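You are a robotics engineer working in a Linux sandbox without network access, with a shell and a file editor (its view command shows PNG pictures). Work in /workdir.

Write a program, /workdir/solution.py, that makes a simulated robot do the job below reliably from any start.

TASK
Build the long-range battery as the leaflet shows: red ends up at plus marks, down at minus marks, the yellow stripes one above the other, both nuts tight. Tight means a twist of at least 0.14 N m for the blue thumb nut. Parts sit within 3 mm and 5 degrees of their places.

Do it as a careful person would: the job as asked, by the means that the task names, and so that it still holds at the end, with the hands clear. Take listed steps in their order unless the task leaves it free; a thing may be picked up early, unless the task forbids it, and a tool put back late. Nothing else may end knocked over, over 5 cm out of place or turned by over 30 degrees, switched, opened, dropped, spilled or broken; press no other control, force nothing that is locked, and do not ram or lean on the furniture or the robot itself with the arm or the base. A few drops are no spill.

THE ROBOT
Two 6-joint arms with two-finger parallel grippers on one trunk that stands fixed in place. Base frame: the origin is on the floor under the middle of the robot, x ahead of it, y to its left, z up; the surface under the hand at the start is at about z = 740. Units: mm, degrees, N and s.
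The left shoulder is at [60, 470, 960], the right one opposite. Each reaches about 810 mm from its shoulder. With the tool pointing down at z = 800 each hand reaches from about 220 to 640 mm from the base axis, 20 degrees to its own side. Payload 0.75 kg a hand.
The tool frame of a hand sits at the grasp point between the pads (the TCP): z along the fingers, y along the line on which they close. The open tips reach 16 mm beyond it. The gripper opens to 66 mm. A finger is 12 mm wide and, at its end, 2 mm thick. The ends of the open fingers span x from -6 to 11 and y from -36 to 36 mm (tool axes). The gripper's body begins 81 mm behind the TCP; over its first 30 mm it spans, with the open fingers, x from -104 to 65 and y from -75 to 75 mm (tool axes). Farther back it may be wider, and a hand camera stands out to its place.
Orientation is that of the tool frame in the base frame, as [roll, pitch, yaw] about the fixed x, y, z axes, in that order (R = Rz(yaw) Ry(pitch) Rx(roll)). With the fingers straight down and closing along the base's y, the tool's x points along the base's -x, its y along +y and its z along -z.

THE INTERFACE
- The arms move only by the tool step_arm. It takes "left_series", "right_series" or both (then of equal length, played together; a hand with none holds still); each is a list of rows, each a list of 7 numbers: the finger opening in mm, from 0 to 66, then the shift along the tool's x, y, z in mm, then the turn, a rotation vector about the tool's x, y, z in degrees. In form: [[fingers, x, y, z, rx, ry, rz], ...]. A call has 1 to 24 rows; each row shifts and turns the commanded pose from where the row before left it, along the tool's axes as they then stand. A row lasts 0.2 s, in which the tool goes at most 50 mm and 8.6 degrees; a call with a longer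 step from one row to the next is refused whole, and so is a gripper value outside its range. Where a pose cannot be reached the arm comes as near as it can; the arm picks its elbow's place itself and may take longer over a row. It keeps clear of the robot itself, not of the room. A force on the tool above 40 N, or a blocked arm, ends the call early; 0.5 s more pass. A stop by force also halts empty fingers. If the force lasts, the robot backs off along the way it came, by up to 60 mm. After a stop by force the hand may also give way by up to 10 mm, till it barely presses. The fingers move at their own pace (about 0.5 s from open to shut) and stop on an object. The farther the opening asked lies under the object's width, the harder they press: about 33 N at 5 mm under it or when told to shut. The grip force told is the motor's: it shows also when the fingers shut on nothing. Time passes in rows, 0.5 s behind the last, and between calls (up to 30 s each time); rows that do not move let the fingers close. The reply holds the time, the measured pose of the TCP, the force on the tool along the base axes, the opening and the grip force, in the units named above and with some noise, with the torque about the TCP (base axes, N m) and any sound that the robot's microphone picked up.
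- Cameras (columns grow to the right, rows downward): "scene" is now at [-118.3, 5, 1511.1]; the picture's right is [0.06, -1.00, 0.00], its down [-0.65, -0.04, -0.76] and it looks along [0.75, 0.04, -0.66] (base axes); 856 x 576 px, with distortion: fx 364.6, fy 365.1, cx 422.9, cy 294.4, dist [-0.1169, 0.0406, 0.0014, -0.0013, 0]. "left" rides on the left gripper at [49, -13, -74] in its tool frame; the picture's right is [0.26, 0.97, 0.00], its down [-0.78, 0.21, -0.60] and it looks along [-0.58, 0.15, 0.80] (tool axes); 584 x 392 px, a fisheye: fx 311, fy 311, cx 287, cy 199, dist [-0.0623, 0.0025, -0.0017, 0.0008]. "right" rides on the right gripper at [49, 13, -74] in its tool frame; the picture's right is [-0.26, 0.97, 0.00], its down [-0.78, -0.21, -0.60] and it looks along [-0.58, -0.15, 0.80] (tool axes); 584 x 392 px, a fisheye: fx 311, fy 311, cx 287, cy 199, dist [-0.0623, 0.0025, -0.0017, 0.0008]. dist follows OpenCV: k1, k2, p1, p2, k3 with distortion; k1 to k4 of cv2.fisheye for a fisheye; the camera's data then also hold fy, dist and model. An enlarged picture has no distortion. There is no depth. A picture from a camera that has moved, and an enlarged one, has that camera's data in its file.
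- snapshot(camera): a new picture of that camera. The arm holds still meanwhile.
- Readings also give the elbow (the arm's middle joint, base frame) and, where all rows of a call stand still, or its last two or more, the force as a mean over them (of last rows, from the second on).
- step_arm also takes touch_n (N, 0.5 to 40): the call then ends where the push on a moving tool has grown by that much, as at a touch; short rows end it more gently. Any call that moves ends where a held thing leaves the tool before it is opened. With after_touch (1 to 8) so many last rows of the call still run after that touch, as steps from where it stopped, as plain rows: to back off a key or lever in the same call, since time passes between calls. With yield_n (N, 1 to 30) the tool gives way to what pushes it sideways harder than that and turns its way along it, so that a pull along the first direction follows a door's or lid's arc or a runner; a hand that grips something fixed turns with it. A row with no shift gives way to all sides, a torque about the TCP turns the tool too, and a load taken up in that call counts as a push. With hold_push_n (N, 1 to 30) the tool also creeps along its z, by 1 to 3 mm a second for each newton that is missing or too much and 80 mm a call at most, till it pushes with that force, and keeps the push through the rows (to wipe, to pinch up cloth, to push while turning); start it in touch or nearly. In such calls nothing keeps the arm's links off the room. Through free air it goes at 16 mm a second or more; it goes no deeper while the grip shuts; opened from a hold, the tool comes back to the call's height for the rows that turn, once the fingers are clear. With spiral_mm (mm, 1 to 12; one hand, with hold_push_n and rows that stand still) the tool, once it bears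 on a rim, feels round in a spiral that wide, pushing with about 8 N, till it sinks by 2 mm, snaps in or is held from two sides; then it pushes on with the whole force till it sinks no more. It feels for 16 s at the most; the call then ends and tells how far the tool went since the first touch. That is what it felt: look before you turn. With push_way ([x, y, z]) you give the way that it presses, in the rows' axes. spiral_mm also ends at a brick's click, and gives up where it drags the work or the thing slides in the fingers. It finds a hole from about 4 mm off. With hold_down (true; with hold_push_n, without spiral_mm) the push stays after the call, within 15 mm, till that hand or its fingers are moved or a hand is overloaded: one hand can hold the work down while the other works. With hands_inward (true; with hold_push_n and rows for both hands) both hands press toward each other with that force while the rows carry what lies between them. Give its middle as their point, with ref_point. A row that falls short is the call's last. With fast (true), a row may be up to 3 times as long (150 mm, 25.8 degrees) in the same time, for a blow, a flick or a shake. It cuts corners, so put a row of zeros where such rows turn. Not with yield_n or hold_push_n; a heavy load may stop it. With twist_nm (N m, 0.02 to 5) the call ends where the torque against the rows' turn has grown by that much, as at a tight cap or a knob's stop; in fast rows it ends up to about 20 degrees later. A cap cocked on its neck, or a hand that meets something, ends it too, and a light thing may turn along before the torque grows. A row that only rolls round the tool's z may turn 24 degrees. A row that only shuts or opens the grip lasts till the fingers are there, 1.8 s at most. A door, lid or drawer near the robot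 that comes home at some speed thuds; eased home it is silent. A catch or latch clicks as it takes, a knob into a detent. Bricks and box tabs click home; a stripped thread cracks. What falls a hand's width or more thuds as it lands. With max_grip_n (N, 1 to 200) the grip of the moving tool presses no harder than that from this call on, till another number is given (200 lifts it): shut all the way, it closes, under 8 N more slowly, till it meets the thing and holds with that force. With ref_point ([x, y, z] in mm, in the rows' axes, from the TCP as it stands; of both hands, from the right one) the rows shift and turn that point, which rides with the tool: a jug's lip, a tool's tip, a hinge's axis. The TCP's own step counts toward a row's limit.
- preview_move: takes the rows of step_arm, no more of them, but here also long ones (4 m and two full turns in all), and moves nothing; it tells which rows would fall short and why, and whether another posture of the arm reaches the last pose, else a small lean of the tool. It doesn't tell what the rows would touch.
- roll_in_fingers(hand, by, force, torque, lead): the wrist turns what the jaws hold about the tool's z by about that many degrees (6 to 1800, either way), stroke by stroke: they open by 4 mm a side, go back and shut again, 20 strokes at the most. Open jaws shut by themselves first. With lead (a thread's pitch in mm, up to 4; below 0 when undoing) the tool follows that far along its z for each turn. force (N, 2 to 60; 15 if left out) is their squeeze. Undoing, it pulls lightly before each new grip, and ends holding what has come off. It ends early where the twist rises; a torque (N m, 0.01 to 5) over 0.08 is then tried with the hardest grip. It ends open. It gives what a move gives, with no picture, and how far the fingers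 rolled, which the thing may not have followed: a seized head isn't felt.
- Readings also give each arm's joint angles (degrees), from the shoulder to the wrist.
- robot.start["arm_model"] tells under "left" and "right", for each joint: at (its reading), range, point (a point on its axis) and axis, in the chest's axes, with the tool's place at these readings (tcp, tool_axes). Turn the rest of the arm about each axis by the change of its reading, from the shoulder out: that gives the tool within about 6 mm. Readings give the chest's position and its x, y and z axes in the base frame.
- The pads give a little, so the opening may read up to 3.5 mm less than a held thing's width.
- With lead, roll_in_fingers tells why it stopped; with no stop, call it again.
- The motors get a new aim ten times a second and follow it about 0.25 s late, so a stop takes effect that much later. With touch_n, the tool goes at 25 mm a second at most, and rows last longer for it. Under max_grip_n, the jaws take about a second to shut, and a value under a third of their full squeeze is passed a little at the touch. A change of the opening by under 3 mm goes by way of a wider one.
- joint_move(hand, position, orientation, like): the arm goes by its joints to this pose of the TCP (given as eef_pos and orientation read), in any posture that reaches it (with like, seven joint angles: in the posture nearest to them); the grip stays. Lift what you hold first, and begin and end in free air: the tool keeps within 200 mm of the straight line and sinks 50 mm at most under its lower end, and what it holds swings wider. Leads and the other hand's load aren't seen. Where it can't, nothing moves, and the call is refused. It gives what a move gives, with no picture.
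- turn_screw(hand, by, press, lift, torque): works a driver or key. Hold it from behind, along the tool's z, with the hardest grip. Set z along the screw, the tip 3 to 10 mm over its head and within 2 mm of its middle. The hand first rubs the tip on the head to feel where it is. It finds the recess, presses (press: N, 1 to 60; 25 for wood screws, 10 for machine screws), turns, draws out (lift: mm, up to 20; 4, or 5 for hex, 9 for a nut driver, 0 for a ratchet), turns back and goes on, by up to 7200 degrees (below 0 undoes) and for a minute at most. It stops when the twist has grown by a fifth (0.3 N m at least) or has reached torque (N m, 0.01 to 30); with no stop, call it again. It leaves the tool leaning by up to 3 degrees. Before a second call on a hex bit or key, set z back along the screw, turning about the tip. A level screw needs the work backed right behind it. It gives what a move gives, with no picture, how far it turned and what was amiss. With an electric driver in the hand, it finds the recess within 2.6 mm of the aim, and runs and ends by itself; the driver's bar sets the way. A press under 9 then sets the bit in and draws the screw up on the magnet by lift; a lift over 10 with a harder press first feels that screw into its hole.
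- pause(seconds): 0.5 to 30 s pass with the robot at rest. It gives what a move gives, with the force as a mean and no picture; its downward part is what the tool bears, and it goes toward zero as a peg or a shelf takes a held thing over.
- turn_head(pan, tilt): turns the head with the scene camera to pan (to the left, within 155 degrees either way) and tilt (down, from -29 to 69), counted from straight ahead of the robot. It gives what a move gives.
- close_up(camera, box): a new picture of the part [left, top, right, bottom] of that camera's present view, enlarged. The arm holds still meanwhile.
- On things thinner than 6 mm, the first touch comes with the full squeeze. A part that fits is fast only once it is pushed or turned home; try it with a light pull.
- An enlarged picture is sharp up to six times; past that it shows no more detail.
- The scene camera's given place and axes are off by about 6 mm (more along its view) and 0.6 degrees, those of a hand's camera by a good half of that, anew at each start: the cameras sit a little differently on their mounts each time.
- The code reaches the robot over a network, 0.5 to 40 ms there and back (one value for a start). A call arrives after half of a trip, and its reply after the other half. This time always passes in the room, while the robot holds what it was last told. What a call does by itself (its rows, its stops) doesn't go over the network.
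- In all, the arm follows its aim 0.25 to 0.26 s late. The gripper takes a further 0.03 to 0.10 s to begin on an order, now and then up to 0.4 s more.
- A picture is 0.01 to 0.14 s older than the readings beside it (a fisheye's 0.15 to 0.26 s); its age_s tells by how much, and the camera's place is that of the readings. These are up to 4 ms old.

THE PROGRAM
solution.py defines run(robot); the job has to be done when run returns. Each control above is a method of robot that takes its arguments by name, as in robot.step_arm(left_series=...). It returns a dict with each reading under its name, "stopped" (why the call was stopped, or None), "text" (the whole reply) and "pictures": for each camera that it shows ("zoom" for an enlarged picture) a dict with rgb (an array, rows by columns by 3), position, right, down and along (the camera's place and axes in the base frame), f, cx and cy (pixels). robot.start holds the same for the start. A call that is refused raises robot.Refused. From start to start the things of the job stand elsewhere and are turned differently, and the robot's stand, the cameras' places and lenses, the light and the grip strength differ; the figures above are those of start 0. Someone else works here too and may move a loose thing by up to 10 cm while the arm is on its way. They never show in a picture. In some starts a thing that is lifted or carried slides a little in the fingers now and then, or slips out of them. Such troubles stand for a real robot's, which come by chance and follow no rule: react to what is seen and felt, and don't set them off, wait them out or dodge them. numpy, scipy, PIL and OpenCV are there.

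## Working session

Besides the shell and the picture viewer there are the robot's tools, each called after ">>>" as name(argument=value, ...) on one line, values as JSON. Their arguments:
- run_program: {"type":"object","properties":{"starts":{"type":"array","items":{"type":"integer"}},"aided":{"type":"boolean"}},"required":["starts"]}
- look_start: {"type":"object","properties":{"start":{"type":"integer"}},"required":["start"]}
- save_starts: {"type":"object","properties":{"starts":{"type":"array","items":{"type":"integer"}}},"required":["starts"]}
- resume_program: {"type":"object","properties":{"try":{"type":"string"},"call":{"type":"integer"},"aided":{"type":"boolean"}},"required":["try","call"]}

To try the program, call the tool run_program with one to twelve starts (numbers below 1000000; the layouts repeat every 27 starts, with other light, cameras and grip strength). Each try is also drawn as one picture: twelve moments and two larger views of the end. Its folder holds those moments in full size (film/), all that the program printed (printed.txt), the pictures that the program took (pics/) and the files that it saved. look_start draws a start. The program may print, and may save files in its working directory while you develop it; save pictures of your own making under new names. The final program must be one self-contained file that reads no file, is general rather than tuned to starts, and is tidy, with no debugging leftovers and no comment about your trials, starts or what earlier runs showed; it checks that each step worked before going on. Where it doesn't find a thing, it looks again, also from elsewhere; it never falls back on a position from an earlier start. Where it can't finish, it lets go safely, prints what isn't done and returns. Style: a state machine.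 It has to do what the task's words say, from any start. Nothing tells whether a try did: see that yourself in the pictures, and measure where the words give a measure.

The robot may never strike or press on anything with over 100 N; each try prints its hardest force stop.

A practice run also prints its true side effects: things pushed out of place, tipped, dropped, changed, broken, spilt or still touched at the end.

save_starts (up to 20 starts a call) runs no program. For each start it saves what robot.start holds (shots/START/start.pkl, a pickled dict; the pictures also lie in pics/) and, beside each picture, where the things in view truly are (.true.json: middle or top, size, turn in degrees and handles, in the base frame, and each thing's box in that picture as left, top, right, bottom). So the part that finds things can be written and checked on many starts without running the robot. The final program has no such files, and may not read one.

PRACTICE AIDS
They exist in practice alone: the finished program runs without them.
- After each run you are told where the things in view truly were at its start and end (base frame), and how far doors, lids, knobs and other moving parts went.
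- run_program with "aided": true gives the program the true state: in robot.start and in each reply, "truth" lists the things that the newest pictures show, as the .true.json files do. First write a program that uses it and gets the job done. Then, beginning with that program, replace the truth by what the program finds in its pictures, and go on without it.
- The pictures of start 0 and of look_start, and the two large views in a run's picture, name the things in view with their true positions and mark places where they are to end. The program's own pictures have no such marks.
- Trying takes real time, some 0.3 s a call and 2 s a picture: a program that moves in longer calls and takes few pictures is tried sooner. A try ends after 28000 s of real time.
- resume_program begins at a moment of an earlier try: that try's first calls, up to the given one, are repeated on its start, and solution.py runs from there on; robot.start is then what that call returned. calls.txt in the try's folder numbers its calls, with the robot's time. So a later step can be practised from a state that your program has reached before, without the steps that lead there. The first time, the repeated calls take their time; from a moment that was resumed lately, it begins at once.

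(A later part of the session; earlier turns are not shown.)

```bash
cd /workdir; cat src/f_plan.py; cat devtail.py; cat lib.py; cat nuts.sh; cat t19.py
```

```text
# ---------------------------------------------------------------- planning

BARRED, REGRASP = 1000.0, 14.0
SPINS = np.array([level(0, 0, 0, yaw) for yaw in range(0, 360, 15)])


def clearance(tools, solids, points):
    """For each pose of the tool, how far its solids stay from the points."""
    if len(tools):
        points = points[norm(points - tools[:, :3, 3].mean(0), axis=1) < 230]
    if not len(tools) or not len(points):
        return np.full(len(tools), 99.0)
    planes = np.vstack([part.planes for part in solids]).astype(np.float32)
    starts = np.cumsum([0] + [len(part.planes) for part in solids[:-1]])
    depths = (planes @ inv(tools).astype(np.float32)) @ np.c_[points, np.ones(len(points))].T.astype(np.float32)
    return np.min([part.max(1).min(1) for part in np.split(depths, starts[1:], axis=1)], axis=0)


class Move:
    """One carry: an arm takes a thing, turned as `source`, with a grasp, and puts it at `target`."""

    def __init__(self, cost, arm, kind, grasp, source, target, place):
        self.cost, self.arm, self.kind, self.grasp = cost, arm, kind, grasp
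        self.source, self.target, self.place = source, target, place


def cheapest(moves):
    return min(moves, key=lambda move: move.cost)


def toll(kind):
    """The cost of putting a part down on the way; a red-down cell would have to stand on its button."""
    return REGRASP * (8 if kind is RED_DOWN else 1)


class Planner:
    """Chooses arms, grasps and free spots by the strain on the joints and the room round the hand.

    After a failure, `shuffle` adds chance to the costs, so that another way gets its turn.
    """

    def __init__(self, arms, ground, shuffle=0.0):
        self.arms, self.ground, self.shuffle = arms, ground, shuffle
        self.random, self.hands = np.random.default_rng(int(100 * shuffle)), {}

    def costs(self, arm, tools, opening, others, fine=False):
        """What each of these poses of the tool costs; fine work wants a well bent elbow."""
        if opening not in self.hands:
            self.hands[opening] = fingers(opening) + HAND_BODY
        solids, joints = self.hands[opening], arm.solve(tools)
        elbow, roll, pitch, spin = joints[:, 2:].T
        lean = np.degrees(np.arccos(np.clip(-tools[:, 2, 2], -1, 1)))
        cost = ((ramp(elbow, 50, 22) * (7 if fine else 3.5)) ** 2 + (roll / 35) ** 2 + (lean / 28) ** 2
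                + (2.5 * ramp(pitch, 32, 14)) ** 2 + (spin / 150) ** 2 + self.shuffle * self.random.random(len(tools)))
        corners = np.vstack([part.points for part in solids])
        heights = tools[:, 2, :3] @ corners.T + tools[:, 2, 3:] - TABLE
        able = ((joints > JOINT_LOW) & (joints < JOINT_HIGH)).all(1) & (heights.min(1) > 0)
        cloud = np.vstack([np.zeros((0, 3))] + [thing.cloud() for thing in others])
        room = np.minimum(clearance(tools[able], solids, cloud), heights[able][:, corners[:, 2] < 0].min(1))
        cost[able] += (np.maximum((11 if fine else 16) - room, 0) / 2.2) ** 2 + BARRED * (room < 1.5)
        cost[able] += (4 * ramp(clearance(tools[able], solids, self.ground.backdrop), 30, 0)) ** 2
        return np.where(able, cost, 2 * BARRED)

    def options(self, kind, grasps, at, others, fine=False):
        """For each arm and grasp, the least cost of holding a part there, and how it is then turned."""
        turned = at @ SPINS if kind.round else at[None]
        if kind is NUT and tilt_of(at) > 45:        # either face may end up on top
            turned = np.vstack([turned, turned @ pose((0, 0, NUT_HEIGHT), FLIP[:3, :3])])
        tools = (turned[:, None] @ grasps).reshape(-1, 4, 4)
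        on_stud = kind is NUT and fine
        cost = np.array([self.costs(arm, tools, kind.openings[fine], [] if on_stud else others, fine)
                         for arm in self.arms])
        if on_stud:
            cost += BARRED * (tools[:, 2, 2] > -0.997) + [(arm.solve(tools)[:, 5] + 140) / 60 for arm in self.arms]
        cost = cost.reshape(len(self.arms), len(turned), -1)
        cost += REGRASP * (grasps[:, 2, 2] > -0.5) if kind.round else 3 * grasps[:, 1, 1] ** 2
        if kind is LID and fine:    # the lid must not hide the holder from the camera
            cost += REGRASP * (grasps[:, 1, 1] ** 2 + ramp(grasps[:, 2, 0], -0.25, 0.1))
        return cost.min(1), turned[cost.argmin(1)]

    def join(self, kind, grasps, taking, leaving, place=None):
        total = taking[0] + leaving[0]
        best = np.unravel_index(total.argmin(), total.shape)
        return Move(total[best], self.arms[best[0]], kind, grasps[best[1]], taking[1][best], leaving[1][best], place)

    def crowding(self, cloud, spots, others):
        """The cost of putting a part, given by its points, on each of these spots of the table."""
        feet = cv2.convexHull(cloud[:, :2].astype(np.float32))[:, 0]
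        feet = np.vstack([np.linspace(feet, np.roll(feet, 1, axis=0), 6).reshape(-1, 2), (0, 0)])
        feet = feet @ spots[:, :2, :2].transpose(0, 2, 1) + spots[:, None, :2, 3]
        free = np.ones(GRID.shape[:2], np.uint8)
        for thing in others:
            cv2.fillConvexPoly(free, cv2.convexHull(grid_index(thing.cloud())[:, ::-1].copy()), 0)
        apart = GRID_STEP * value_at(cv2.distanceTransform(free, cv2.DIST_L2, 3), feet).min(1)
        edge = value_at(self.ground.room, feet).min(1)
        return (4 * ramp(apart, 60, 16)) ** 2 + (4 * ramp(edge, 55, 16)) ** 2 + BARRED * (np.minimum(apart, edge) < 16)

    def spots(self, kind, others, lying=False):
        """Free spots near the robot where a part can be put down and taken anew, with their costs."""
        posture = kind.lying() if lying else np.eye(4)
        yaws = range(0, 360, 45 if lying else 360 if kind.round else 30)
        spots = np.array([level(x, y, TABLE, yaw) for x in range(300, 560, 50) for y in range(-350, 401, 50)
                          for yaw in yaws])
        costs = self.crowding(apply(posture, kind.cloud), spots, others)
        return [(spot @ posture, cost + toll(kind)) for spot, cost in zip(spots, costs) if cost < 10]

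    def by_way_of_table(self, part, taking, leavings, others):
        """First legs to spots from which the part can be built in."""
        kind, legs = part.kind, []
        for spot, cost in self.spots(kind, others):
            there = self.options(kind, kind.grasps, spot, others)
            legs.append(self.join(kind, kind.grasps, taking, there))
            onward = min(self.join(kind, kind.grasps, there, leaving).cost for leaving in leavings)
            legs[-1].cost += cost + min(onward, 3 * toll(kind) + BARRED * (tilt_of(part.pose) < 45))
            legs[-1].cost += gap(part.pose, spot) / 200
        return legs

    def relaying(self, part, others):
        """Moves that lay a fallen part, still on its side, where the hand can get at its end."""
        kind, grasps, legs = part.kind, part.kind.crosswise(), []
        taking = self.options(kind, grasps, part.pose, others)
        for spot, cost in sorted(self.spots(kind, others, True), key=lambda entry: gap(part.pose, entry[0]))[:160]:
            legs.append(self.join(kind, grasps, taking, self.options(kind, grasps, spot, others)))
            legs[-1].cost += cost + self.options(kind, kind.grasps, spot, others)[0].min()
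        return legs

    def clearing(self, things, loose, place):
        """Moves that take the nearest neighbour away from a part that is hemmed in."""
        near = [thing for thing in loose if thing.kind.round and 15 < gap(thing.pose, place) < 130]
        if not near:
            return []
        part = min(near, key=lambda thing: gap(thing.pose, place))
        kind, others = part.kind, [thing for thing in things if thing is not part]
        taking, legs = self.options(kind, kind.grasps, part.pose, others), []
        for spot, cost in self.spots(kind, others):
            legs.append(self.join(kind, kind.grasps, taking, self.options(kind, kind.grasps, spot, others)))
            legs[-1].cost += cost + BARRED * (gap(spot, place) < 170)
        return legs

    def direct(self, things, parts, places, holder):
        """For each part and place, the move that builds it straight in; and the options behind them."""
        kind = parts[0].kind
        takings = [self.options(kind, kind.grasps, part.pose, [t for t in things if t is not part]) for part in parts]
        others = [thing for thing in things if thing is not parts[0] or len(parts) > 1]
        leavings = [self.options(kind, kind.grasps, holder @ place, others, True) for place in places]
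        moves = [[self.join(kind, kind.grasps, taking, leaving, place) for leaving, place in zip(leavings, places)]
                 for taking in takings]
        return moves, takings, leavings

    @staticmethod
    def share_out(moves):
        """The moves that give each part its own place at the least cost in all."""
        cap = 3 * toll(moves[0][0].kind)
        pairs = zip(*linear_sum_assignment(np.minimum([[move.cost for move in row] for row in moves], cap)))
        return [(part, moves[part][place]) for part, place in pairs]

    def next_move(self, things, parts, places, holder):
        moves, takings, leavings = self.direct(things, parts, places, holder)
        index, move = min(self.share_out(moves), key=lambda pair: pair[1].cost)
        part = parts[index]
        others = [thing for thing in things if thing is not part]
        if move.cost > toll(part.kind) + 6:
            move = cheapest(moves[index] + self.by_way_of_table(part, takings[index], leavings, others))
        if move.cost >= BARRED and tilt_of(part.pose) > 45:
            move = cheapest([move] + self.relaying(part, others))
        return move

    def onward(self, things, load, held, places, holder):
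        """The move for a part that the one arm holds already."""
        kind, grasps, taking = load.kind, inv(held)[None], (np.zeros((1, 1)), load.pose[None, None])
        moves = [self.join(kind, grasps, taking, self.options(kind, grasps, holder @ place, things, True), place)
                 for place in places]
        for lying in {False, tilt_of(load.pose) > 45}:
            for spot, cost in self.spots(kind, things, lying):
                moves.append(self.join(kind, grasps, taking, self.options(kind, grasps, spot, things)))
                moves[-1].cost += cost + gap(spot, holder) / 40 + lying * 3 * toll(kind)
        return cheapest(moves)

    def work_spot(self, loose, holder, built, steps):
        """The move that takes the holder to where the rest of the job is easiest, or None."""
        spots = np.array([level(x, y, TABLE, yaw) for yaw in range(0, 180, 15)
                          for x in range(270, 480, 10) for y in range(-200, 201, 10)])
        crowding = self.crowding(HOLDER.cloud, spots, loose)
        left, right = (norm(spots[:, :2, 3] - arm.shoulder[:2], axis=1) for arm in self.arms)
        rough = crowding + np.min([extra + ((near - 490).clip(0) / 25) ** 2 + ((far - 560).clip(0) / 30) ** 2
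                                   for near, far, extra in ((right, left, 0), (left, right, 2 * REGRASP))], axis=0)
        taking = self.options(HOLDER, HOLDER.grasps, holder, loose + [thing.within(holder) for thing in built])
        moves = []
        for group in np.split(np.arange(len(spots)), 12):
            for _ in range(2):
                index = group[rough[group].argmin()]
                group = group[norm(spots[group, :2, 3] - spots[index, :2, 3], axis=1) > 45]
                for spot in (spots[index], spots[index] @ SPINS[12]) if rough[index] < BARRED else ():
                    move = self.join(HOLDER, HOLDER.grasps, taking, self.options(HOLDER, HOLDER.grasps, spot, loose))
                    if move.cost < BARRED:
                        move.cost += REGRASP * (1 + 2 * len(built)) + crowding[index]
                        move.cost += self.outlook(loose, spot, built, steps)
                        moves.append(move)
        at_edge = ramp(value_at(self.ground.room, holder[:3, 3]), 60, 30)
        staying = self.outlook(loose, holder, built, steps) + 30 * at_edge
        return cheapest(moves) if moves and cheapest(moves).cost < staying else None

    def outlook(self, loose, spot, built, steps):
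        """What the remaining steps would cost with the holder on that spot."""
        things, total = loose + [Thing(HOLDER, spot)] + [thing.within(spot) for thing in built], 0.0
        for kind, places in steps:
            parts = [thing for thing in loose if thing.kind is kind]
            if parts:
                moves, _, leavings = self.direct(things, parts, places, spot)
                detour = 1.5 * toll(kind) + max(each[0].min() for each in leavings)
                total += sum(min(move.cost, detour) for _, move in self.share_out(moves))
            things = [thing for thing in things if thing not in parts] + [Thing(kind, spot @ at) for at in places]
        return total

    def viewpoint(self, arm, things, point, distance, yaw, lean):
        """A pose of the hand, about so turned from its heading, whose camera looks at a point."""
        ways = np.array(list(itertools.product(range(-60, 61, 15), LEANS)))
        tools = np.array([pinch(point, (-10, 0, distance), arm.heading(pose(point)) + a, b) for a, b in ways])
        cost = self.costs(arm, np.array([raised(tool, -15) for tool in tools]), arm.opening, things)
        return tools[(0.3 * cost + np.abs(ways - (yaw, lean)) @ (1 / 15, 1 / 8)).argmin()]


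# ---- development harness
import pickle, os, time, glob
np.set_printoptions(precision=1, suppress=True, linewidth=220)
RESUME = None
class _Log:
    def __init__(s, robot): s.r=robot; s.n=0; s.Refused=robot.Refused; s.start=robot.start; s.f=open('log.pkl','wb')
    def __getattr__(s, name):
        f=getattr(s.r,name)
        def g(**kw):
            r=f(**kw); s.n+=1
            pickle.dump((s.n,name,kw,{k:v for k,v in r.items() if k!='pictures'}),s.f); s.f.flush()
            if r.get('stopped') or r.get('sound'): _p('!!',name,(r.get('stopped') or '')[:90],r.get('sound') or '')
            return r
        return g
_out=open('dev.txt','w'); _J=[None]
def _p(*a):
    j=_J[0]; _print(f"#{j.link.robot.n} t{j.link.readings.get('t',0):.0f}",*a,file=_out,flush=True)
_print=print
def print(*a): _print(*a); _p('PRINT',*a)
def _overlay(m):
    im=np.ascontiguousarray((255*(m.view.rgb[...,::-1].clip(0,255)/255.)**0.7).astype(np.uint8))
    if len(m.good):
        for p,g in zip(m.edges.pixels,m.good): cv2.circle(im,(int(p[0]+.5),int(p[1]+.5)),1,(0,255,0) if g else (0,0,255),-1)
    return im
_locate=Arm.locate
def _loc(self,view,shape,guesses,spread,search=0.0,blockers=()):
    import sys
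    m=_locate(self,view,shape,guesses,spread,search,blockers); who=sys._getframe(1).f_code.co_name; d=inv(guesses[0])@m.found
    _p(' see',who,f'q{m.quality():.2f} n{len(m.good)} s{search:.0f}',m.found[:3,3],'d',(m.found-guesses[0])[:3,3],turn_of(d[:3,:3]))
    cv2.imwrite(f'o{self.link.robot.n:03d}_{who}.jpg',_overlay(m)); return m
Arm.locate=_loc
def _wrap(cls,name,show):
    f=getattr(cls,name)
    def g(self,*a,**k):
        n=_J[0].link.robot.n; r=f(self,*a,**k); show(self,r,a,k,_J[0].link.robot.n-n); return r
    g.__name__=name; setattr(cls,name,g)
_wrap(Arm,'aim',lambda s,r,a,k,n:_p(f'  aim {r:.1f} calls {n} elbow {s.joints[2]:.0f}',s.bias.round(2).tolist()))
_wrap(Arm,'dip',lambda s,r,a,k,n:_p(f'  dip {r:.1f}'))
_wrap(Arm,'calibrate',lambda s,r,a,k,n:_p('  cal',s.error))
_wrap(Arm,'find_camera',lambda s,r,a,k,n:_p('  mount',r,s.mount[:3,3]))
_wrap(Arm,'grip',lambda s,r,a,k,n:a[0]==0 and _p('  grip',r,'at',s.tool[:3,3]))
_wrap(Arm,'spin',lambda s,r,a,k,n:k and _p('  spin',r,f'{s.joints[5]:.0f}','Mz',s.read('moment')[2],'g',s.read('grip_width'),'trim',_J[0].trim[:3].round(2).tolist(),'yaw',round(yaw_of(_J[0].frame),1)))
_wrap(Arm,'twist',lambda s,r,a,k,n:_p('  twist',r,'g',s.read('grip_width')))
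def _miss(j):
    pad,tool=j.over_nut(); return j.arm.tool[:3,:3].T@(apply(tool,pad)-apply(j.arm.tool,pad))
_wrap(Job,'follow_holder',lambda s,r,a,k,n:_p('   miss' if s.arm.opening else '   held',_miss(s),'st',s.stroke,'trim',s.trim[:3].round(2).tolist(),'holder',s.frame[:2,3],round(yaw_of(s.frame),1)))
_wrap(Job,'sight_holder',lambda s,r,a,k,n:a[0]==6 and _p('   parts',[round(float(r.quality(f'part {i}')),2) for i in range(len(s.built))],'yaw',round(yaw_of(s.frame),1)))
def _dump(job,name):
    link=job.link; job.link=None
    for a in job.arms: a.link=None
    class P(pickle.Pickler):
        def persistent_id(s,o):
            if isinstance(o,Kind): return ('k',o.name)
            if isinstance(o,type) and o.__name__ in globals() and o.__module__==Job.__module__: return ('c',o.__name__)
            if o is job: return ('j','')
            if getattr(o,'__self__',None) is job: return ('m',o.__name__)
    try: P(open(f's{link.robot.n:04d}_{name}.pkl','wb')).dump(dict(job.__dict__))
    except Exception as e: _print('dump',e)
    job.link=link
    for a in job.arms: a.link=link
def _load(job,f):
    class U(pickle.Unpickler):
        def persistent_load(s,i):
            return {'k':lambda:[k for k in globals().values() if isinstance(k,Kind) and k.name==i[1]][0],'c':lambda:globals()[i[1]],'j':lambda:job,'m':lambda:getattr(job,i[1])}[i[0]]()
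    job.stroke=-160.; job.slipped=0.; job.__dict__.update(U(open(f,'rb')).load())
def _state(name):
    f=getattr(Job,name)
    def g(self):
        _p('STATE',name,self.arm.side); _dump(self,name); r=f(self)
        if name in('survey','search'): _p('  holder',self.holder[:2,3],round(yaw_of(self.holder)),[(t.kind.name[:5],*t.pose[:2,3].round().astype(int).tolist()) for t in self.loose])
        if name=='choose' and r.__name__ in('fetch','carry','calibrate'):
            m=self.move; _p('  move',m.kind.name,m.arm.side,f'c{m.cost:.0f}',m.source[:3,3],m.arm.solve(m.source@m.grasp).round(),'->',m.target[:3,3],m.arm.solve(m.target@m.grasp).round(),None if m.place is None else m.place[:2,3])
        return r
    g.__name__=name; setattr(Job,name,g)
for _n in 'prepare survey choose calibrate fetch carry set_down insert start_nut reach_nut run_down tighten inspect recover give_up search review'.split():
    if hasattr(Job,_n): _state(_n)
def run(robot):
    robot=_Log(robot)
    if RESUME:
        job=Job.__new__(Job); _J[0]=job; _load(job,RESUME); job.link=Link(robot)
        for a in job.arms: a.link=job.link
        job.link.call('pause',seconds=.5); job.prepare=getattr(job,os.path.basename(RESUME)[6:-4])
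    else: job=Job(robot); _J[0]=job
    job.run()
import glob,json,pickle,sys,os
for f in sorted(glob.glob('/workdir/src/[a-y]_*.py')): exec(compile(open(f).read(),f,'exec'))
from mont import mont
np.set_printoptions(precision=2,suppress=True,linewidth=200)
def data(f):
    d=json.load(open(f+'.json')); d['rgb']=cv2.imread(f+'.png')[...,::-1].copy(); return d
def view(f): return View(data(f))
def overlay(ms,k=1):
    ms=ms if isinstance(ms,list) else [ms]
    im=np.ascontiguousarray((255*(ms[0].view.rgb[...,::-1].clip(0,255)/255.)**0.7).astype(np.uint8))
    for m in ms:
      if len(m.good):
        for p,g in zip(m.edges.pixels,m.good): cv2.circle(im,(int(p[0]+.5),int(p[1]+.5)),1,(0,255,0) if g else (0,0,255),-1)
    return im
def calibrate(views,Ts,make,p,free,spans=(4,3,3,3,3),spread=(3,3,3,10,10,10),groups=None,loose=1.0):
    """joint fit of shape parameters and poses; groups: views sharing a pose"""
    p=dict(p); groups=groups or list(range(len(views))); Ts=list(Ts); nf=len(free)
    for span in spans:
        N=nf+6*len(Ts); H=np.zeros((N,N)); b=np.zeros(N); allr=[]
        H[:nf,:nf]+=np.eye(nf)*0.3
        for g in range(len(Ts)): H[nf+6*g:nf+6*g+6,nf+6*g:nf+6*g+6]+=np.diag(1/np.array(spread,float)**2)
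        for vi,(v,g) in enumerate(zip(views,groups)):
            T=Ts[g]; sh=make(p,vi); e=Edges(v,sh,T,spacing=3); o,ex,st=e.profiles(v,span)
            pick=(st/(1+(o/(2*e.slack[:,None]*loose))**2)).argmax(1); ar=np.arange(len(e)); sure=st[ar,pick]; t=np.where(sure>0,ex[ar,pick],0)
            c=e.slack*loose*max(1,span/3); w=sure/(1+(t/c)**2)**2/c**2; allr+=list(np.abs(t[sure>.15]))
            J=np.zeros((len(e),N)); J[:,nf+6*g:nf+6*g+6]=e.jacobian
            from scipy.spatial import cKDTree
            for k,name in enumerate(free):
                sh2=make(dict(p,**{name:p[name]+0.02}),vi)
                for pi,(A,B) in enumerate(zip(sh,sh2)):
                    sel=e.part==pi
                    if not sel.any() or np.allclose(A.points,B.points): continue
                    n=len(A.points); ii,jj=np.triu_indices(n,1); P=e.points[sel]
                    a=A.points[ii]; d=A.points[jj]-a; L2=(d*d).sum(1)+1e-12
                    if n>40:
                        uv=v.pixels(apply(T,A.points)); od=cv2.convexHull(uv.astype(np.float32),returnPoints=False).ravel(); ii,jj=od,np.roll(od,-1); a=A.points[ii]; d=A.points[jj]-a; L2=(d*d).sum(1)+1e-12
                    s=(((P[:,None]-a)*d).sum(2)/L2).clip(0,1); dist=norm(a+d*s[...,None]-P[:,None],axis=2)+1e-7*np.sqrt(L2); m=dist.argmin(1); s=s[np.arange(len(P)),m][:,None]
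                    P2=B.points[ii[m]]*(1-s)+B.points[jj[m]]*s; P1=A.points[ii[m]]*(1-s)+A.points[jj[m]]*s
                    J[sel,k]=((v.pixels(apply(T,P2))-v.pixels(apply(T,P1)))*e.normals[sel]).sum(1)/0.02
            H+=J.T@(J*w[:,None]); b+=J.T@(w*t)
        x=np.linalg.solve(H,b)
        for k,name in enumerate(free): p[name]+=x[k]
        Ts=[T@pose(x[nf+6*g+3:nf+6*g+6],turn(x[nf+6*g:nf+6*g+3])) for g,T in enumerate(Ts)]
    print({k:round(float(v),2) for k,v in p.items()},'median res',round(float(np.median(allr)),3))
    return p,Ts
def state(f):
    class Job: pass
    job=Job()
    class U(pickle.Unpickler):
        def persistent_load(s,i):
            return {'k':lambda:[k for k in globals().values() if isinstance(k,Kind) and k.name==i[1]][0],'c':lambda:globals()[i[1]],'j':lambda:job,'m':lambda:i[1]}[i[0]]()
    d=U(open(f,'rb')).load(); job=globals()['Job'].__new__(globals()['Job']); job.__dict__.update(d); return job
def pics(run,camera=None):
    return [f[:-5] for f in sorted(glob.glob(f'/workdir/runs/{run}/pics/*_zoom.json'),key=lambda f:int(os.path.basename(f).split('_')[0]))]
f=runs/$1/dev.txt
grep -n "STATE tighten" $f | head -1 | cut -d: -f1 | (read n; tail -n +$n $f | grep -v "see \|  grip\|STATE [csi]\|'name'\| spin " | awk '/twist/{printf "%s ", $4; next}/ miss /{printf "[%s] ", $NF; next}/ held /{printf "(%s) ", $NF; next}{print ""; print}' | grep -v '^$' | cut -c1-${2:-400})
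import pickle,sys,numpy as np
def log(run):
    f=open(f'runs/{run}/log.pkl','rb'); out=[]
    while 1:
        try: out.append(pickle.load(f))
        except EOFError: return out
if __name__=='__main__':
  for run,side,a in (('030_start3','right',668),('030_start0','left',626),('030_start5','right',601)):
    L=log(run)
    print(run,'idle',[r[side+'_moment'][2] for n,nm,kw,r in L if a<n<=a+8])
    for n,nm,kw,r in L:
        if a+20<n<a+62 and nm=='step_arm' and r[side+'_grip_width']<20: print(n,r[side+'_finger_force'],r[side+'_wrist_force'],r[side+'_moment'],r[side+'_grip_width'],r[side+'_joint angles'][-1],r[side+'_eef_pos'])
```

```bash
cd /workdir; cat src/b_vision.py
```

```text
# ---------------------------------------------------------------- pictures and model fitting

DARK, LIGHT, RED, TEAL, BLUE, YELLOW, EITHER = range(7)
TONES = np.array([(-1 / 3,) * 3, (1 / 3,) * 3, (1, -.5, -.5), (-1, .6, .4), (-.7, -.3, 1),
                  (.5, .5, -1), (1 / 3,) * 3], np.float32)
TELLTALES = ("mark", "stud", "hole", "plug", "stripe")      # they tell a part from itself turned round


class Lens:
    """Projection of a camera, with its distortion."""

    def __init__(self, data):
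        self.frame = frame_from_axes([data["right"], data["down"], data["along"]], data["position"])
        self.focal = np.array([data["f"], data.get("fy", data["f"])], float)
        self.centre = np.array([data["cx"], data["cy"]], float)
        self.model = data.get("model")
        self.dist = np.array(data.get("dist", np.zeros(5)), float)
        self.size = np.array(data["rgb"].shape[1::-1])

    def pixels(self, points):
        """Pixels of points given in the camera's frame."""
        flat, k = points[..., :2] / np.maximum(points[..., 2:], 1.0), self.dist
        if self.model:
            radius = norm(flat, axis=-1, keepdims=True) + 1e-9
            bent = np.arctan(radius) if self.model == "fisheye" else radius
            flat = flat / radius * bent * (1 + k[0] * bent ** 2 + k[1] * bent ** 4)
        return flat * self.focal + self.centre


class View(Lens):
    """An enlarged (distortion-free) picture."""

    def __init__(self, data):
        super().__init__(data)
        self.rgb = cv2.GaussianBlur(np.asarray(data["rgb"], np.float32), (0, 0), 0.7)
        self.slopes = {}

    def colours(self, pixels, image=None):
        pixels = np.asarray(pixels, np.float32)
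        return cv2.remap(self.rgb if image is None else image, pixels[..., 0], pixels[..., 1],
                         cv2.INTER_LINEAR, borderMode=cv2.BORDER_REPLICATE)

    def inside(self, pixels, margin=2):
        return ((pixels > margin) & (pixels < self.size - 1 - margin)).all(-1)

    def slope(self, blur):
        """Colour gradients relative to the brightness: rows x columns x 6."""
        if blur not in self.slopes:
            soft = cv2.GaussianBlur(self.rgb, (0, 0), blur)
            both = np.dstack([cv2.Sobel(soft, cv2.CV_32F, 1, 0), cv2.Sobel(soft, cv2.CV_32F, 0, 1)])
            self.slopes[blur] = both * blur / (soft.mean(2, keepdims=True) + 25)
        return self.slopes[blur]


class Part:
    """A convex solid, seen by its outline, or a flat figure on a face with that normal.

    The tone grows from outside to inside; slack is how far the true edge may lie off.
    """

    def __init__(self, points, tone, normal=None, slack=0.1, name=""):
        self.points = np.vstack(points) if isinstance(points, list) else points
        self.tone, self.slack, self.name = tone, slack, name
        self.normal = None if normal is None else np.array(normal, float)
        self.planes = None
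        if normal is None:
            planes = ConvexHull(self.points).equations
            self.planes = planes[np.unique(planes.round(3), axis=0, return_index=True)[1]]

    def moved(self, matrix, slack=0.0, name=None):
        part = copy.copy(self)
        part.points = apply(matrix, self.points)
        part.slack, part.name = max(self.slack, slack), self.name if name is None else name
        if self.planes is None:
            part.normal = matrix[:3, :3] @ self.normal
        else:
            part.planes = self.planes @ inv(matrix)
        return part


def moved(shape, matrix, slack=0.0, name=None):
    return [part.moved(matrix, slack, name) for part in shape]


def hidden(points, eye, planes):
    """Which points a convex solid hides from the eye."""
    near = planes[:, :3] @ eye + planes[:, 3] + 0.25
    far = points @ planes[:, :3].T + planes[:, 3] + 0.25
    crossing = near / np.where(near == far, 1e-9, near - far)
    enter = np.where((near > 0) & (far <= 0), crossing, 0).max(1)
    leave = np.where((near <= 0) & (far > 0), crossing, 1).min(1)
    return (enter < leave) & ~((near > 0) & (far > 0)).any(1)


class Edges:
    """Points along the visible edges of a shape that stands at a pose in a camera's frame."""

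    def __init__(self, view, shape, matrix, blockers=(), spacing=5.0):
        back = inv(matrix)
        eye, found = back[:3, 3], []
        for index, part in enumerate(shape):
            if part.tone is None:
                continue
            if part.planes is None and (eye - part.points[0]) @ part.normal <= 0:
                continue
            seen = apply(matrix, part.points)
            pixels = view.pixels(seen)
            order = np.arange(len(pixels))
            if part.planes is not None:
                order = cv2.convexHull(pixels.astype(np.float32), returnPoints=False).ravel()
            if cv2.contourArea(pixels[order].astype(np.float32), oriented=True) < 0:
                order = order[::-1]
            after = np.roll(order, -1)
            way = np.r_[0, np.cumsum(norm(pixels[after] - pixels[order], axis=1))]
            stops = np.arange(spacing / 2, min(way[-1], 8000), spacing)
            side = np.searchsorted(way, stops) - 1
            share = (stops - way[side]) / (way[side + 1] - way[side])
            a, b = order[side], after[side]
            share = share * seen[a, 2] / (share * seen[a, 2] + (1 - share) * seen[b, 2])
            along = part.points[b] - part.points[a]
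            points = part.points[a] + along * share[:, None]
            probes = points if part.normal is None else points + 1.2 * part.normal
            found.append(np.c_[points, along / norm(along, axis=1)[:, None], probes, np.full(len(a), index)])
        table = np.vstack(found)
        table = table[view.inside(view.pixels(apply(matrix, table[:, :3])))]
        for index, part in enumerate(shape):
            if part.planes is not None:
                table = table[~hidden(table[:, 6:9], eye, part.planes) | (table[:, 9] == index)]
        for part in blockers:
            if part.planes is not None:
                table = table[~hidden(table[:, 6:9], eye, part.planes @ matrix)]
        self.points, self.part = table[:, :3], table[:, 9].astype(int)
        self.tone = np.array([part.tone or 0 for part in shape])[self.part]
        seen = apply(matrix, self.points)
        self.pixels = view.pixels(seen)
        ahead = view.pixels(apply(matrix, self.points + 0.01 * table[:, 3:6])) - self.pixels
        self.normals = np.c_[-ahead[:, 1], ahead[:, 0]] / (norm(ahead, axis=1)[:, None] + 1e-12)
        slack = np.array([part.slack for part in shape])[self.part]
        self.slack = np.maximum(0.6, slack * view.focal[0] / seen[:, 2])
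        # How each edge shifts along its normal for a turn and a shift of the shape.
        pull = np.c_[self.normals, -(self.normals * seen[:, :2]).sum(1) / seen[:, 2]]
        pull = (pull * view.focal[0] / seen[:, 2:]) @ matrix[:3, :3]
        self.jacobian = np.c_[np.radians(np.cross(self.points, pull)), pull]

    def __len__(self):
        return len(self.points)

    def profiles(self, view, reach):
        """Offsets along the normals, the step in tone there and its strength from 0 to 1."""
        offsets = np.arange(-reach - 1.5, reach + 1.6, 0.5)
        colours = view.colours(self.pixels[:, None] + self.normals[:, None] * offsets[None, :, None])
        value, light = np.einsum("nsk,nk->ns", colours, TONES[self.tone]), colours.mean(2)
        step = value[:, 4:] - value[:, :-4]
        step = np.where(self.tone[:, None] == EITHER, np.abs(step), step)
        strength = np.tanh(np.maximum(step / (light[:, 4:] + light[:, :-4] + 50) - 0.012, 0) * 9)
        a, b, c = step[:, :-2], step[:, 1:-1], step[:, 2:]
        exact = offsets[3:-3] + 0.25 * (a - c) / np.minimum(a - 2 * b + c, -1e-6)
        return offsets[3:-3], exact, np.where((b >= c) & (b > a), strength[:, 1:-1], 0)


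def slide(view, edges, reach, step=4):
    """The shift of the picture that suits the edges best, and its score."""
    slope = view.slope(0.7 * step)
    grid = np.arange(-(reach // step), reach // step + 1) * step
    shifts = np.stack(np.meshgrid(grid, grid), -1).reshape(-1, 2)
    where = np.rint(edges.pixels[None] + shifts[:, None]).astype(int)
    weights = np.c_[TONES[edges.tone] * edges.normals[:, :1], TONES[edges.tone] * edges.normals[:, 1:]]
    held = np.clip(where, 0, view.size - 1)
    answer = np.einsum("snk,nk->sn", slope[held[..., 1], held[..., 0]], weights.astype(np.float32))
    score = (np.tanh(1.5 * answer) * view.inside(where, 0) * (edges.tone != EITHER)).mean(1)
    return shifts[score.argmax()], score.max()


def slid(view, shape, matrix, reach, blockers=(), step=4):
    """The pose shifted across the view, by up to reach pixels, to the best match; its score."""
    edges = Edges(view, shape, matrix, blockers, 2.5 * step)
    if len(edges) < 8:
        return matrix, 0.0
    shift, score = slide(view, edges, int(reach), step)
    depth = apply(matrix, edges.points)[:, 2].mean()
    return pose(np.r_[shift / view.focal * depth, 0]) @ matrix, score


class Match:
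    """A shape fitted to a view.  spread: how far the guess may be off, in turn and in shift."""

    def __init__(self, view, shape, guess, spread, reach=12, blockers=()):
        self.view, self.shape, self.guess, self.pose = view, shape, guess, guess
        self.prior = np.diag(1 / np.array(spread, float) ** 2)
        self.good, self.names = np.zeros(0, bool), np.zeros(0, str)
        self.covariance = inv(self.prior)
        for span in [r for r in (reach, reach / 2.5) if r > 4] + [4, 3, 3]:
            self.edges = Edges(view, shape, self.pose, blockers)
            if len(self.edges) < 12:
                self.good, self.names = np.zeros(0, bool), np.zeros(0, str)
                return
            change = self.vote(int(span)) if span > 4 else self.polish(span)
            self.pose = self.pose @ pose(change[3:], turn(change[:3]))

    def departure(self):
        off = inv(self.guess) @ self.pose
        return np.r_[turn_of(off[:3, :3]), off[:3, 3]]

    def vote(self, reach):
        """Tries the poses that random sets of edges suggest and keeps the best supported."""
        edges, random, off = self.edges, np.random.default_rng(0), self.departure()
        offsets, _, strength = edges.profiles(self.view, reach)
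        chance = strength.max(1) + 1e-6
        sets = random.choice(len(edges), (500, 8), p=chance / chance.sum())
        picks = (strength[sets] * random.uniform(0.5, 1, (500, 8, len(offsets)))).argmax(2)
        rows = edges.jacobian[sets]
        normal = np.einsum("hni,hnj->hij", rows, rows) + self.prior
        right = np.einsum("hni,hn->hi", rows, offsets[picks]) - self.prior @ off
        changes = np.vstack([np.linalg.solve(normal, right[..., None])[..., 0], np.zeros(6)])
        support = sum(maximum_filter1d(strength, width, axis=1) for width in (5, 11)) / 2
        column = np.rint((changes @ edges.jacobian.T - offsets[0]) * 2).astype(int)
        within = (column >= 0) & (column < len(offsets))
        score = (support[np.arange(len(edges)), column.clip(0, len(offsets) - 1)] * within).mean(1)
        penalty = np.einsum("hi,ij,hj->h", changes + off, self.prior, changes + off)
        return changes[(score - 0.004 * penalty).argmax()]

    def polish(self, reach):
        edges, off, change = self.edges, self.departure(), np.zeros(6)
        offsets, exact, strength = edges.profiles(self.view, reach)
        each = np.arange(len(edges))
        for widen in (2.0, 1.5, 1.0, 1.0):
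            expected, scale = edges.jacobian @ change, edges.slack * widen
            pick = (strength / (1 + ((offsets - expected[:, None]) / (2 * scale[:, None])) ** 2)).argmax(1)
            sure = strength[each, pick]
            target = np.where(sure > 0, exact[each, pick], expected)
            weight = sure / (1 + ((target - expected) / scale) ** 2) ** 2 / (2 * scale) ** 2
            normal = edges.jacobian.T @ (edges.jacobian * weight[:, None]) + self.prior
            change = np.linalg.solve(normal, edges.jacobian.T @ (weight * target) - self.prior @ off)
        self.good = (sure > 0.15) & (np.abs(target - edges.jacobian @ change) < 1.7 * edges.slack)
        self.names = np.array([part.name for part in self.shape])[edges.part]
        self.covariance = inv(normal)
        return change

    def quality(self, *names):
        """The share of the edges (of the parts so named) that the picture bears out."""
        chosen = self.good[np.isin(self.names, names)] if names else self.good
        return chosen.sum() / (len(chosen) + 4)

    def merit(self):
        return self.quality() + self.quality(*TELLTALES)
```

```bash
cd /workdir; ls runs/044_start2 | grep -v '^o[0-9]\|^s[0-9]'; ls runs/044_start2/film; for s in 0 5 6 8 11 12 13 14 15 16; do echo "== $s"; bash nuts.sh 044_start$s 330; done
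```

```text
calls.txt
dev.txt
film
film.png
log.pkl
pics
printed.txt
solution.py
00_0s.png
01_62s.png
02_125s.png
03_199s.png
04_311s.png
05_478s.png
06_781s.png
07_963s.png
08_1186s.png
09_1457s.png
10_1791s.png
11_2183s.png
== 0
#581 t889 STATE tighten left
0.06 0.11 0.05 0.05 0.07 0.07 0.05 0.04 [66.6] [66.6] [66.5] 0.15 (66.6) 0.08 (66.4) 0.08 (66.6) 0.08 0.06 0.15 [67.2] [67.1] 0.11 (67.0) 0.12 (67.2) 0.12 (67.4) 0.23 (67.6) 0.24 (67.6) 0.23 (64.6) [64.6] [64.6] 0.21 (64.8) 0.28 (64.8) 0.28 (64.9) 0.25 (65.1) 
#670 t968 PRINT nut tightened with up to 0.22 N m
#672 t971 STATE reach_nut left
#678 t981 STATE tighten left
0.04 0.12 0.09 0.07 0.1 0.1 0.04 0.1 [65.1] 0.16 (64.5) 0.21 (63.5) 0.2 (63.5) 0.17 (62.9) 0.22 (63.2) 0.25 (62.5) [62.8] 0.24 (62.5) 0.35 (61.5) 0.31 (52.9) 
#725 t1022 PRINT nut tightened with up to 0.27 N m
#732 t1030   holder [304.3 151.1] 53 [('rack', 349, -2), ('rack', 384, 249)]
#739 t1043 PRINT the battery is built
== 5
#558 t845 STATE tighten right
0.03 0.03 0.04 0.0 0.1 0.08 0.04 0.05 [-94.6] [-94.7] [-94.6] [-94.6] 0.04 0.02 0.09 0.08 0.15 (-99.8) [-99.7] 0.07 (-100.1) 0.11 (-100.7) 0.08 (-100.9) 0.11 (-101.8) 0.23 (-102.6) [-102.7] 0.21 (-104.5) 0.25 (-105.1) 0.21 (-120.2) 
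#631 t912 PRINT nut tightened with up to 0.20 N m
#633 t916 STATE reach_nut right
#639 t923 STATE tighten right
0.04 0.07 0.08 0.0 0.07 0.03 0.05 0.08 [-119.8] 0.17 (-120.1) 0.17 (-120.2) 0.17 (-120.3) 0.23 (-120.3) 0.2 (-120.4) 0.24 (-130.4) [-130.4] 0.2 (-143.2) 0.21 (-143.3) 0.25 (-143.3) 0.25 (-150.4) 
#689 t969 PRINT nut tightened with up to 0.20 N m
#696 t980   holder [287.4 -36.1] -150 [('rack', 616, 175), ('rack', 435, -45)]
#703 t994 PRINT the battery is built
== 6
#657 t941 STATE tighten right
0.11 0.05 0.07 0.03 0.04 0.08 0.06 0.07 [92.5] 0.07 0.1 0.1 0.07 0.09 [91.1] [91.1] [91.0] 0.1 0.11 0.16 (88.8) 0.14 (88.1) 0.15 (87.9) 0.22 (87.7) [87.8] [87.8] 0.21 (87.5) 0.27 (86.4) 0.19 (84.6) 0.21 (84.2) 0.23 (83.5) 0.21 (83.2) [83.5] [83.5] 0.08 (83.6) 0.26 (83.6) 0.12 (83.5) 0.19 (83.5) 0.33 (82.3) [82.2] 0.21 (82.8) 0.2
#855 t1124 PRINT nut tightened with up to 0.27 N m
#857 t1128 STATE reach_nut right
#863 t1138 STATE tighten right
0.06 0.03 0.08 0.01 0.05 0.1 0.06 0.05 [74.1] 0.2 (72.8) 0.14 (72.3) 0.23 (71.1) 0.21 (70.8) 0.24 (70.6) 0.24 (68.0) [68.4] [68.5] 0.28 (62.0) 0.19 (46.8) 
#914 t1183 PRINT nut tightened with up to 0.23 N m
#922 t1196   holder [272.9 -52.5] 47 [('rack', 520, 264), ('rack', 417, -82)]
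#929 t1210 PRINT the battery is built
== 8
#686 t1007 STATE tighten right
0.05 0.08 0.09 0.06 0.09 0.08 0.07 0.07 [87.6] [87.6] [87.5] [87.6] 0.11 0.11 [83.1] [83.0] [83.0] [83.0] 0.17 (81.5) 0.21 (79.4) [79.3] 0.15 (79.5) 0.2 (79.4) [79.4] 0.13 (79.2) 0.18 (79.3) [79.4] 0.12 (79.4) 0.09 (79.4) [79.3] [79.4] 0.15 (79.8) 0.12 (79.8) [79.7] 0.15 (79.8) 0.15 (79.8) [80.0] 0.15 (80.0) 0.18 (80.0) [80.3] 0
#858 t1178 PRINT nut tightened with up to 0.14 N m
#860 t1182 STATE reach_nut right
#866 t1191 STATE tighten right
0.02 0.06 0.04 0.08 0.08 0.09 0.06 0.02 [79.3] [79.3] 0.18 (78.1) 0.28 (76.7) [76.5] [76.4] 0.22 (73.4) 0.25 (44.7) 
#908 t1228 PRINT nut tightened with up to 0.22 N m
#915 t1238   holder [296.2 -34.8] 45 [('rack', 462, 182), ('rack', 413, -50), ('red-u', 454, -139)]
#922 t1251 PRINT the battery is built
== 11
#536 t802 STATE tighten right
0.02 0.03 0.05 0.02 0.03 0.05 0.04 0.03 [160.3] [160.3] [160.4] [160.3] 0.09 (160.3) 0.16 (160.1) [160.0] 0.07 (159.9) 0.21 (159.6) [159.5] [159.4] 0.14 (159.3) 0.13 (158.3) [158.0] 0.15 (158.0) 0.12 (157.3) [157.1] 0.13 (156.7) 0.15 (154.2) [153.9] 0.14 (153.3) 0.15 (152.6) [152.4] 0.18 (149.3) 0.24 (148.6) [148.3] 0.13 (148.0)
#661 t926 PRINT nut tightened with up to 0.21 N m
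#663 t929 STATE reach_nut right
#670 t944 STATE tighten right
0.07 0.07 0.04 0.06 0.1 0.04 0.08 0.05 [146.8] [146.7] [146.7] 0.14 (146.1) 0.2 (144.6) [144.5] 0.16 (144.1) 0.1 (142.4) [142.3] 0.15 (142.2) 0.12 (140.6) [140.6] [140.6] 0.18 (140.3) 0.2 (137.8) [137.7] 0.21 (135.8) 0.23 (133.8) [133.8] 0.17 (128.3) 0.18 (126.3) [126.2] 0.17 (120.8) 0.22 (119.4) [119.4] 0.22 (115.0) 0.2 (113.0)
#789 t1063 PRINT nut tightened with up to 0.17 N m
#796 t1072   holder [331.8 -58.4] 113 [('rack', 510, 12), ('rack', 349, 145)]
#803 t1086 PRINT the battery is built
== 12
#576 t851 STATE tighten right
0.06 0.08 0.01 0.1 0.12 0.08 0.07 0.01 [92.9] [92.8] [92.8] 0.11 (91.5) 0.1 0.11 (90.0) 0.1 0.12 (88.0) 0.07 [87.4] 0.12 0.12 0.12 (85.6) 0.12 (85.0) 0.13 (84.1) 0.11 (84.0) [83.9] [83.8] 0.15 (83.6) 0.12 (83.7) 0.16 (83.7) 0.21 (83.8) 0.26 (83.7) 0.23 (83.7) [83.6] [83.6] 0.29 (83.3) 0.3 (83.2) 
#679 t946 PRINT nut tightened with up to 0.23 N m
#681 t949 STATE reach_nut right
#687 t958 STATE tighten right
0.02 0.04 0.07 0.11 0.06 0.05 0.11 0.05 [82.8] 0.18 (82.5) 0.13 (81.4) 0.08 (80.6) 0.19 (79.6) 0.19 (78.9) 0.26 (78.3) [78.2] [78.2] 0.14 (76.3) 0.2 (74.8) 0.25 (72.9) 0.29 (64.1) 
#742 t1006 PRINT nut tightened with up to 0.23 N m
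#749 t1015   holder [261.1  -0.9] 64 [('rack', 350, -103), ('rack', 404, 197)]
#756 t1030 PRINT the battery is built
== 13
#623 t920 STATE tighten right
0.08 0.09 0.05 0.05 0.07 0.07 0.08 0.09 [176.0] [175.9] 0.08 0.07 0.06 0.09 0.11 0.12 [176.7] [176.7] [176.7] 0.14 (176.9) 0.15 (177.0) 0.16 (177.3) 0.16 (177.5) 0.19 (177.9) 0.17 (178.1) [178.3] [178.3] 0.19 (178.5) 0.26 (178.6) [178.6] [178.6] 0.24 (178.6) 0.22 (178.5) 0.35 (178.6) 0.2 (178.8) 0.23 (178.7) 0.24 (176.1) [176.2]
#894 t1172 PRINT nut tightened with up to 0.28 N m
#896 t1176 STATE reach_nut right
#902 t1186 STATE tighten right
0.02 0.08 0.07 0.08 0.06 0.08 0.08 0.08 [159.5] 0.21 (159.3) 0.11 (153.4) 0.22 (144.1) 
#925 t1206 PRINT nut tightened with up to 0.15 N m
#932 t1216   holder [329.3 -20.2] 144 [('rack', 575, -170), ('rack', 479, 192)]
#939 t1230 PRINT the battery is built
== 14
#612 t873 STATE tighten right
0.07 0.12 0.1 0.06 0.11 0.07 0.08 0.11 [129.9] 0.1 0.13 0.12 0.11 0.14 0.15 (126.6) [126.5] [126.5] 0.11 (126.6) 0.16 (126.3) 0.17 (126.0) 0.14 (125.6) 0.21 (125.1) 0.29 (124.6) [124.4] 0.29 (124.4) 0.21 (124.3) 0.2 (123.7) 0.28 (122.3) 0.25 (119.5) 0.19 (119.4) [119.3] 0.21 (119.1) 0.26 (118.9) 0.27 (118.3) [118.4] [118.4] [118
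#858 t1092 PRINT nut tightened with up to 0.21 N m
#860 t1095 STATE reach_nut right
#867 t1109 STATE tighten right
0.08 0.04 0.06 0.07 0.07 0.08 0.07 0.07 [97.4] [97.4] 0.23 (96.2) 0.23 (94.9) 0.18 (93.4) 0.22 (90.6) 0.2 (81.7) 
#901 t1137 PRINT nut tightened with up to 0.16 N m
#908 t1147   holder [321.7  16.1] 82 [('rack', 399, 242), ('rack', 478, -172)]
#915 t1162 PRINT the battery is built
== 15
#578 t851 STATE tighten left
0.04 0.06 0.07 0.03 0.09 0.09 0.01 0.06 [-95.4] [-95.5] [-95.4] 0.1 (-95.4) 0.07 [-95.7] 0.12 (-95.7) 0.1 (-95.6) [-95.9] 0.15 (-95.9) 0.18 (-96.5) [-96.7] 0.28 (-97.3) 0.22 (-97.5) [-97.6] 0.22 (-97.6) 0.2 (-97.5) [-98.0] 0.22 (-97.9) 0.18 (-98.0) [-98.3] 0.28 (-98.3) 0.18 (-98.3) [-98.7] 0.27 (-98.8) 0.14 (-99.6) [-100.0] [-10
#707 t977 PRINT nut tightened with up to 0.22 N m
#709 t981 STATE reach_nut left
#715 t988 STATE tighten left
0.01 0.07 0.06 0.06 0.05 0.1 0.04 0.08 [-116.3] 0.24 (-117.2) 0.22 (-117.1) [-117.2] 0.17 (-118.6) [-118.7] 0.18 (-118.7) [-118.7] [-118.7] 0.2 (-119.1) 0.33 (-119.2) [-119.2] 0.22 (-120.4) 0.19 (-120.4) [-120.4] [-120.4] [-120.4] 0.29 (-120.3) 
#801 t1069 PRINT nut tightened with up to 0.27 N m
#808 t1078   holder [299.6  69. ] -120 [('rack', 357, 225), ('rack', 380, -115)]
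#815 t1091 PRINT the battery is built
== 16
#517 t798 STATE tighten right
0.05 0.06 0.08 0.06 0.08 0.03 0.07 0.1 [78.8] [78.8] 0.1 0.12 (80.3) 0.12 (80.8) 0.07 0.09 0.13 [81.2] [81.2] [81.3] 0.17 (81.8) 0.15 (82.5) 0.14 (82.8) 0.16 (83.5) 0.22 (83.5) 0.26 (83.4) [83.4] 0.25 (83.4) 0.29 (82.9) 0.29 (73.2) 
#596 t869 PRINT nut tightened with up to 0.22 N m
#598 t872 STATE reach_nut right
#604 t880 STATE tighten right
0.08 0.05 0.1 0.11 0.12 0.07 0.08 0.03 [73.2] 0.16 (72.7) 0.2 (72.1) 0.19 (63.3) 0.17 (62.1) 0.2 (60.3) 0.17 (56.0) [56.1] [56.0] 0.24 (56.1) 0.23 (48.9) 0.26 (36.3) 
#656 t926 PRINT nut tightened with up to 0.18 N m
#663 t936   holder [266.3 -42.8] 36 [('rack', 404, 6), ('rack', 477, 178)]
#670 t949 PRINT the battery is built
```

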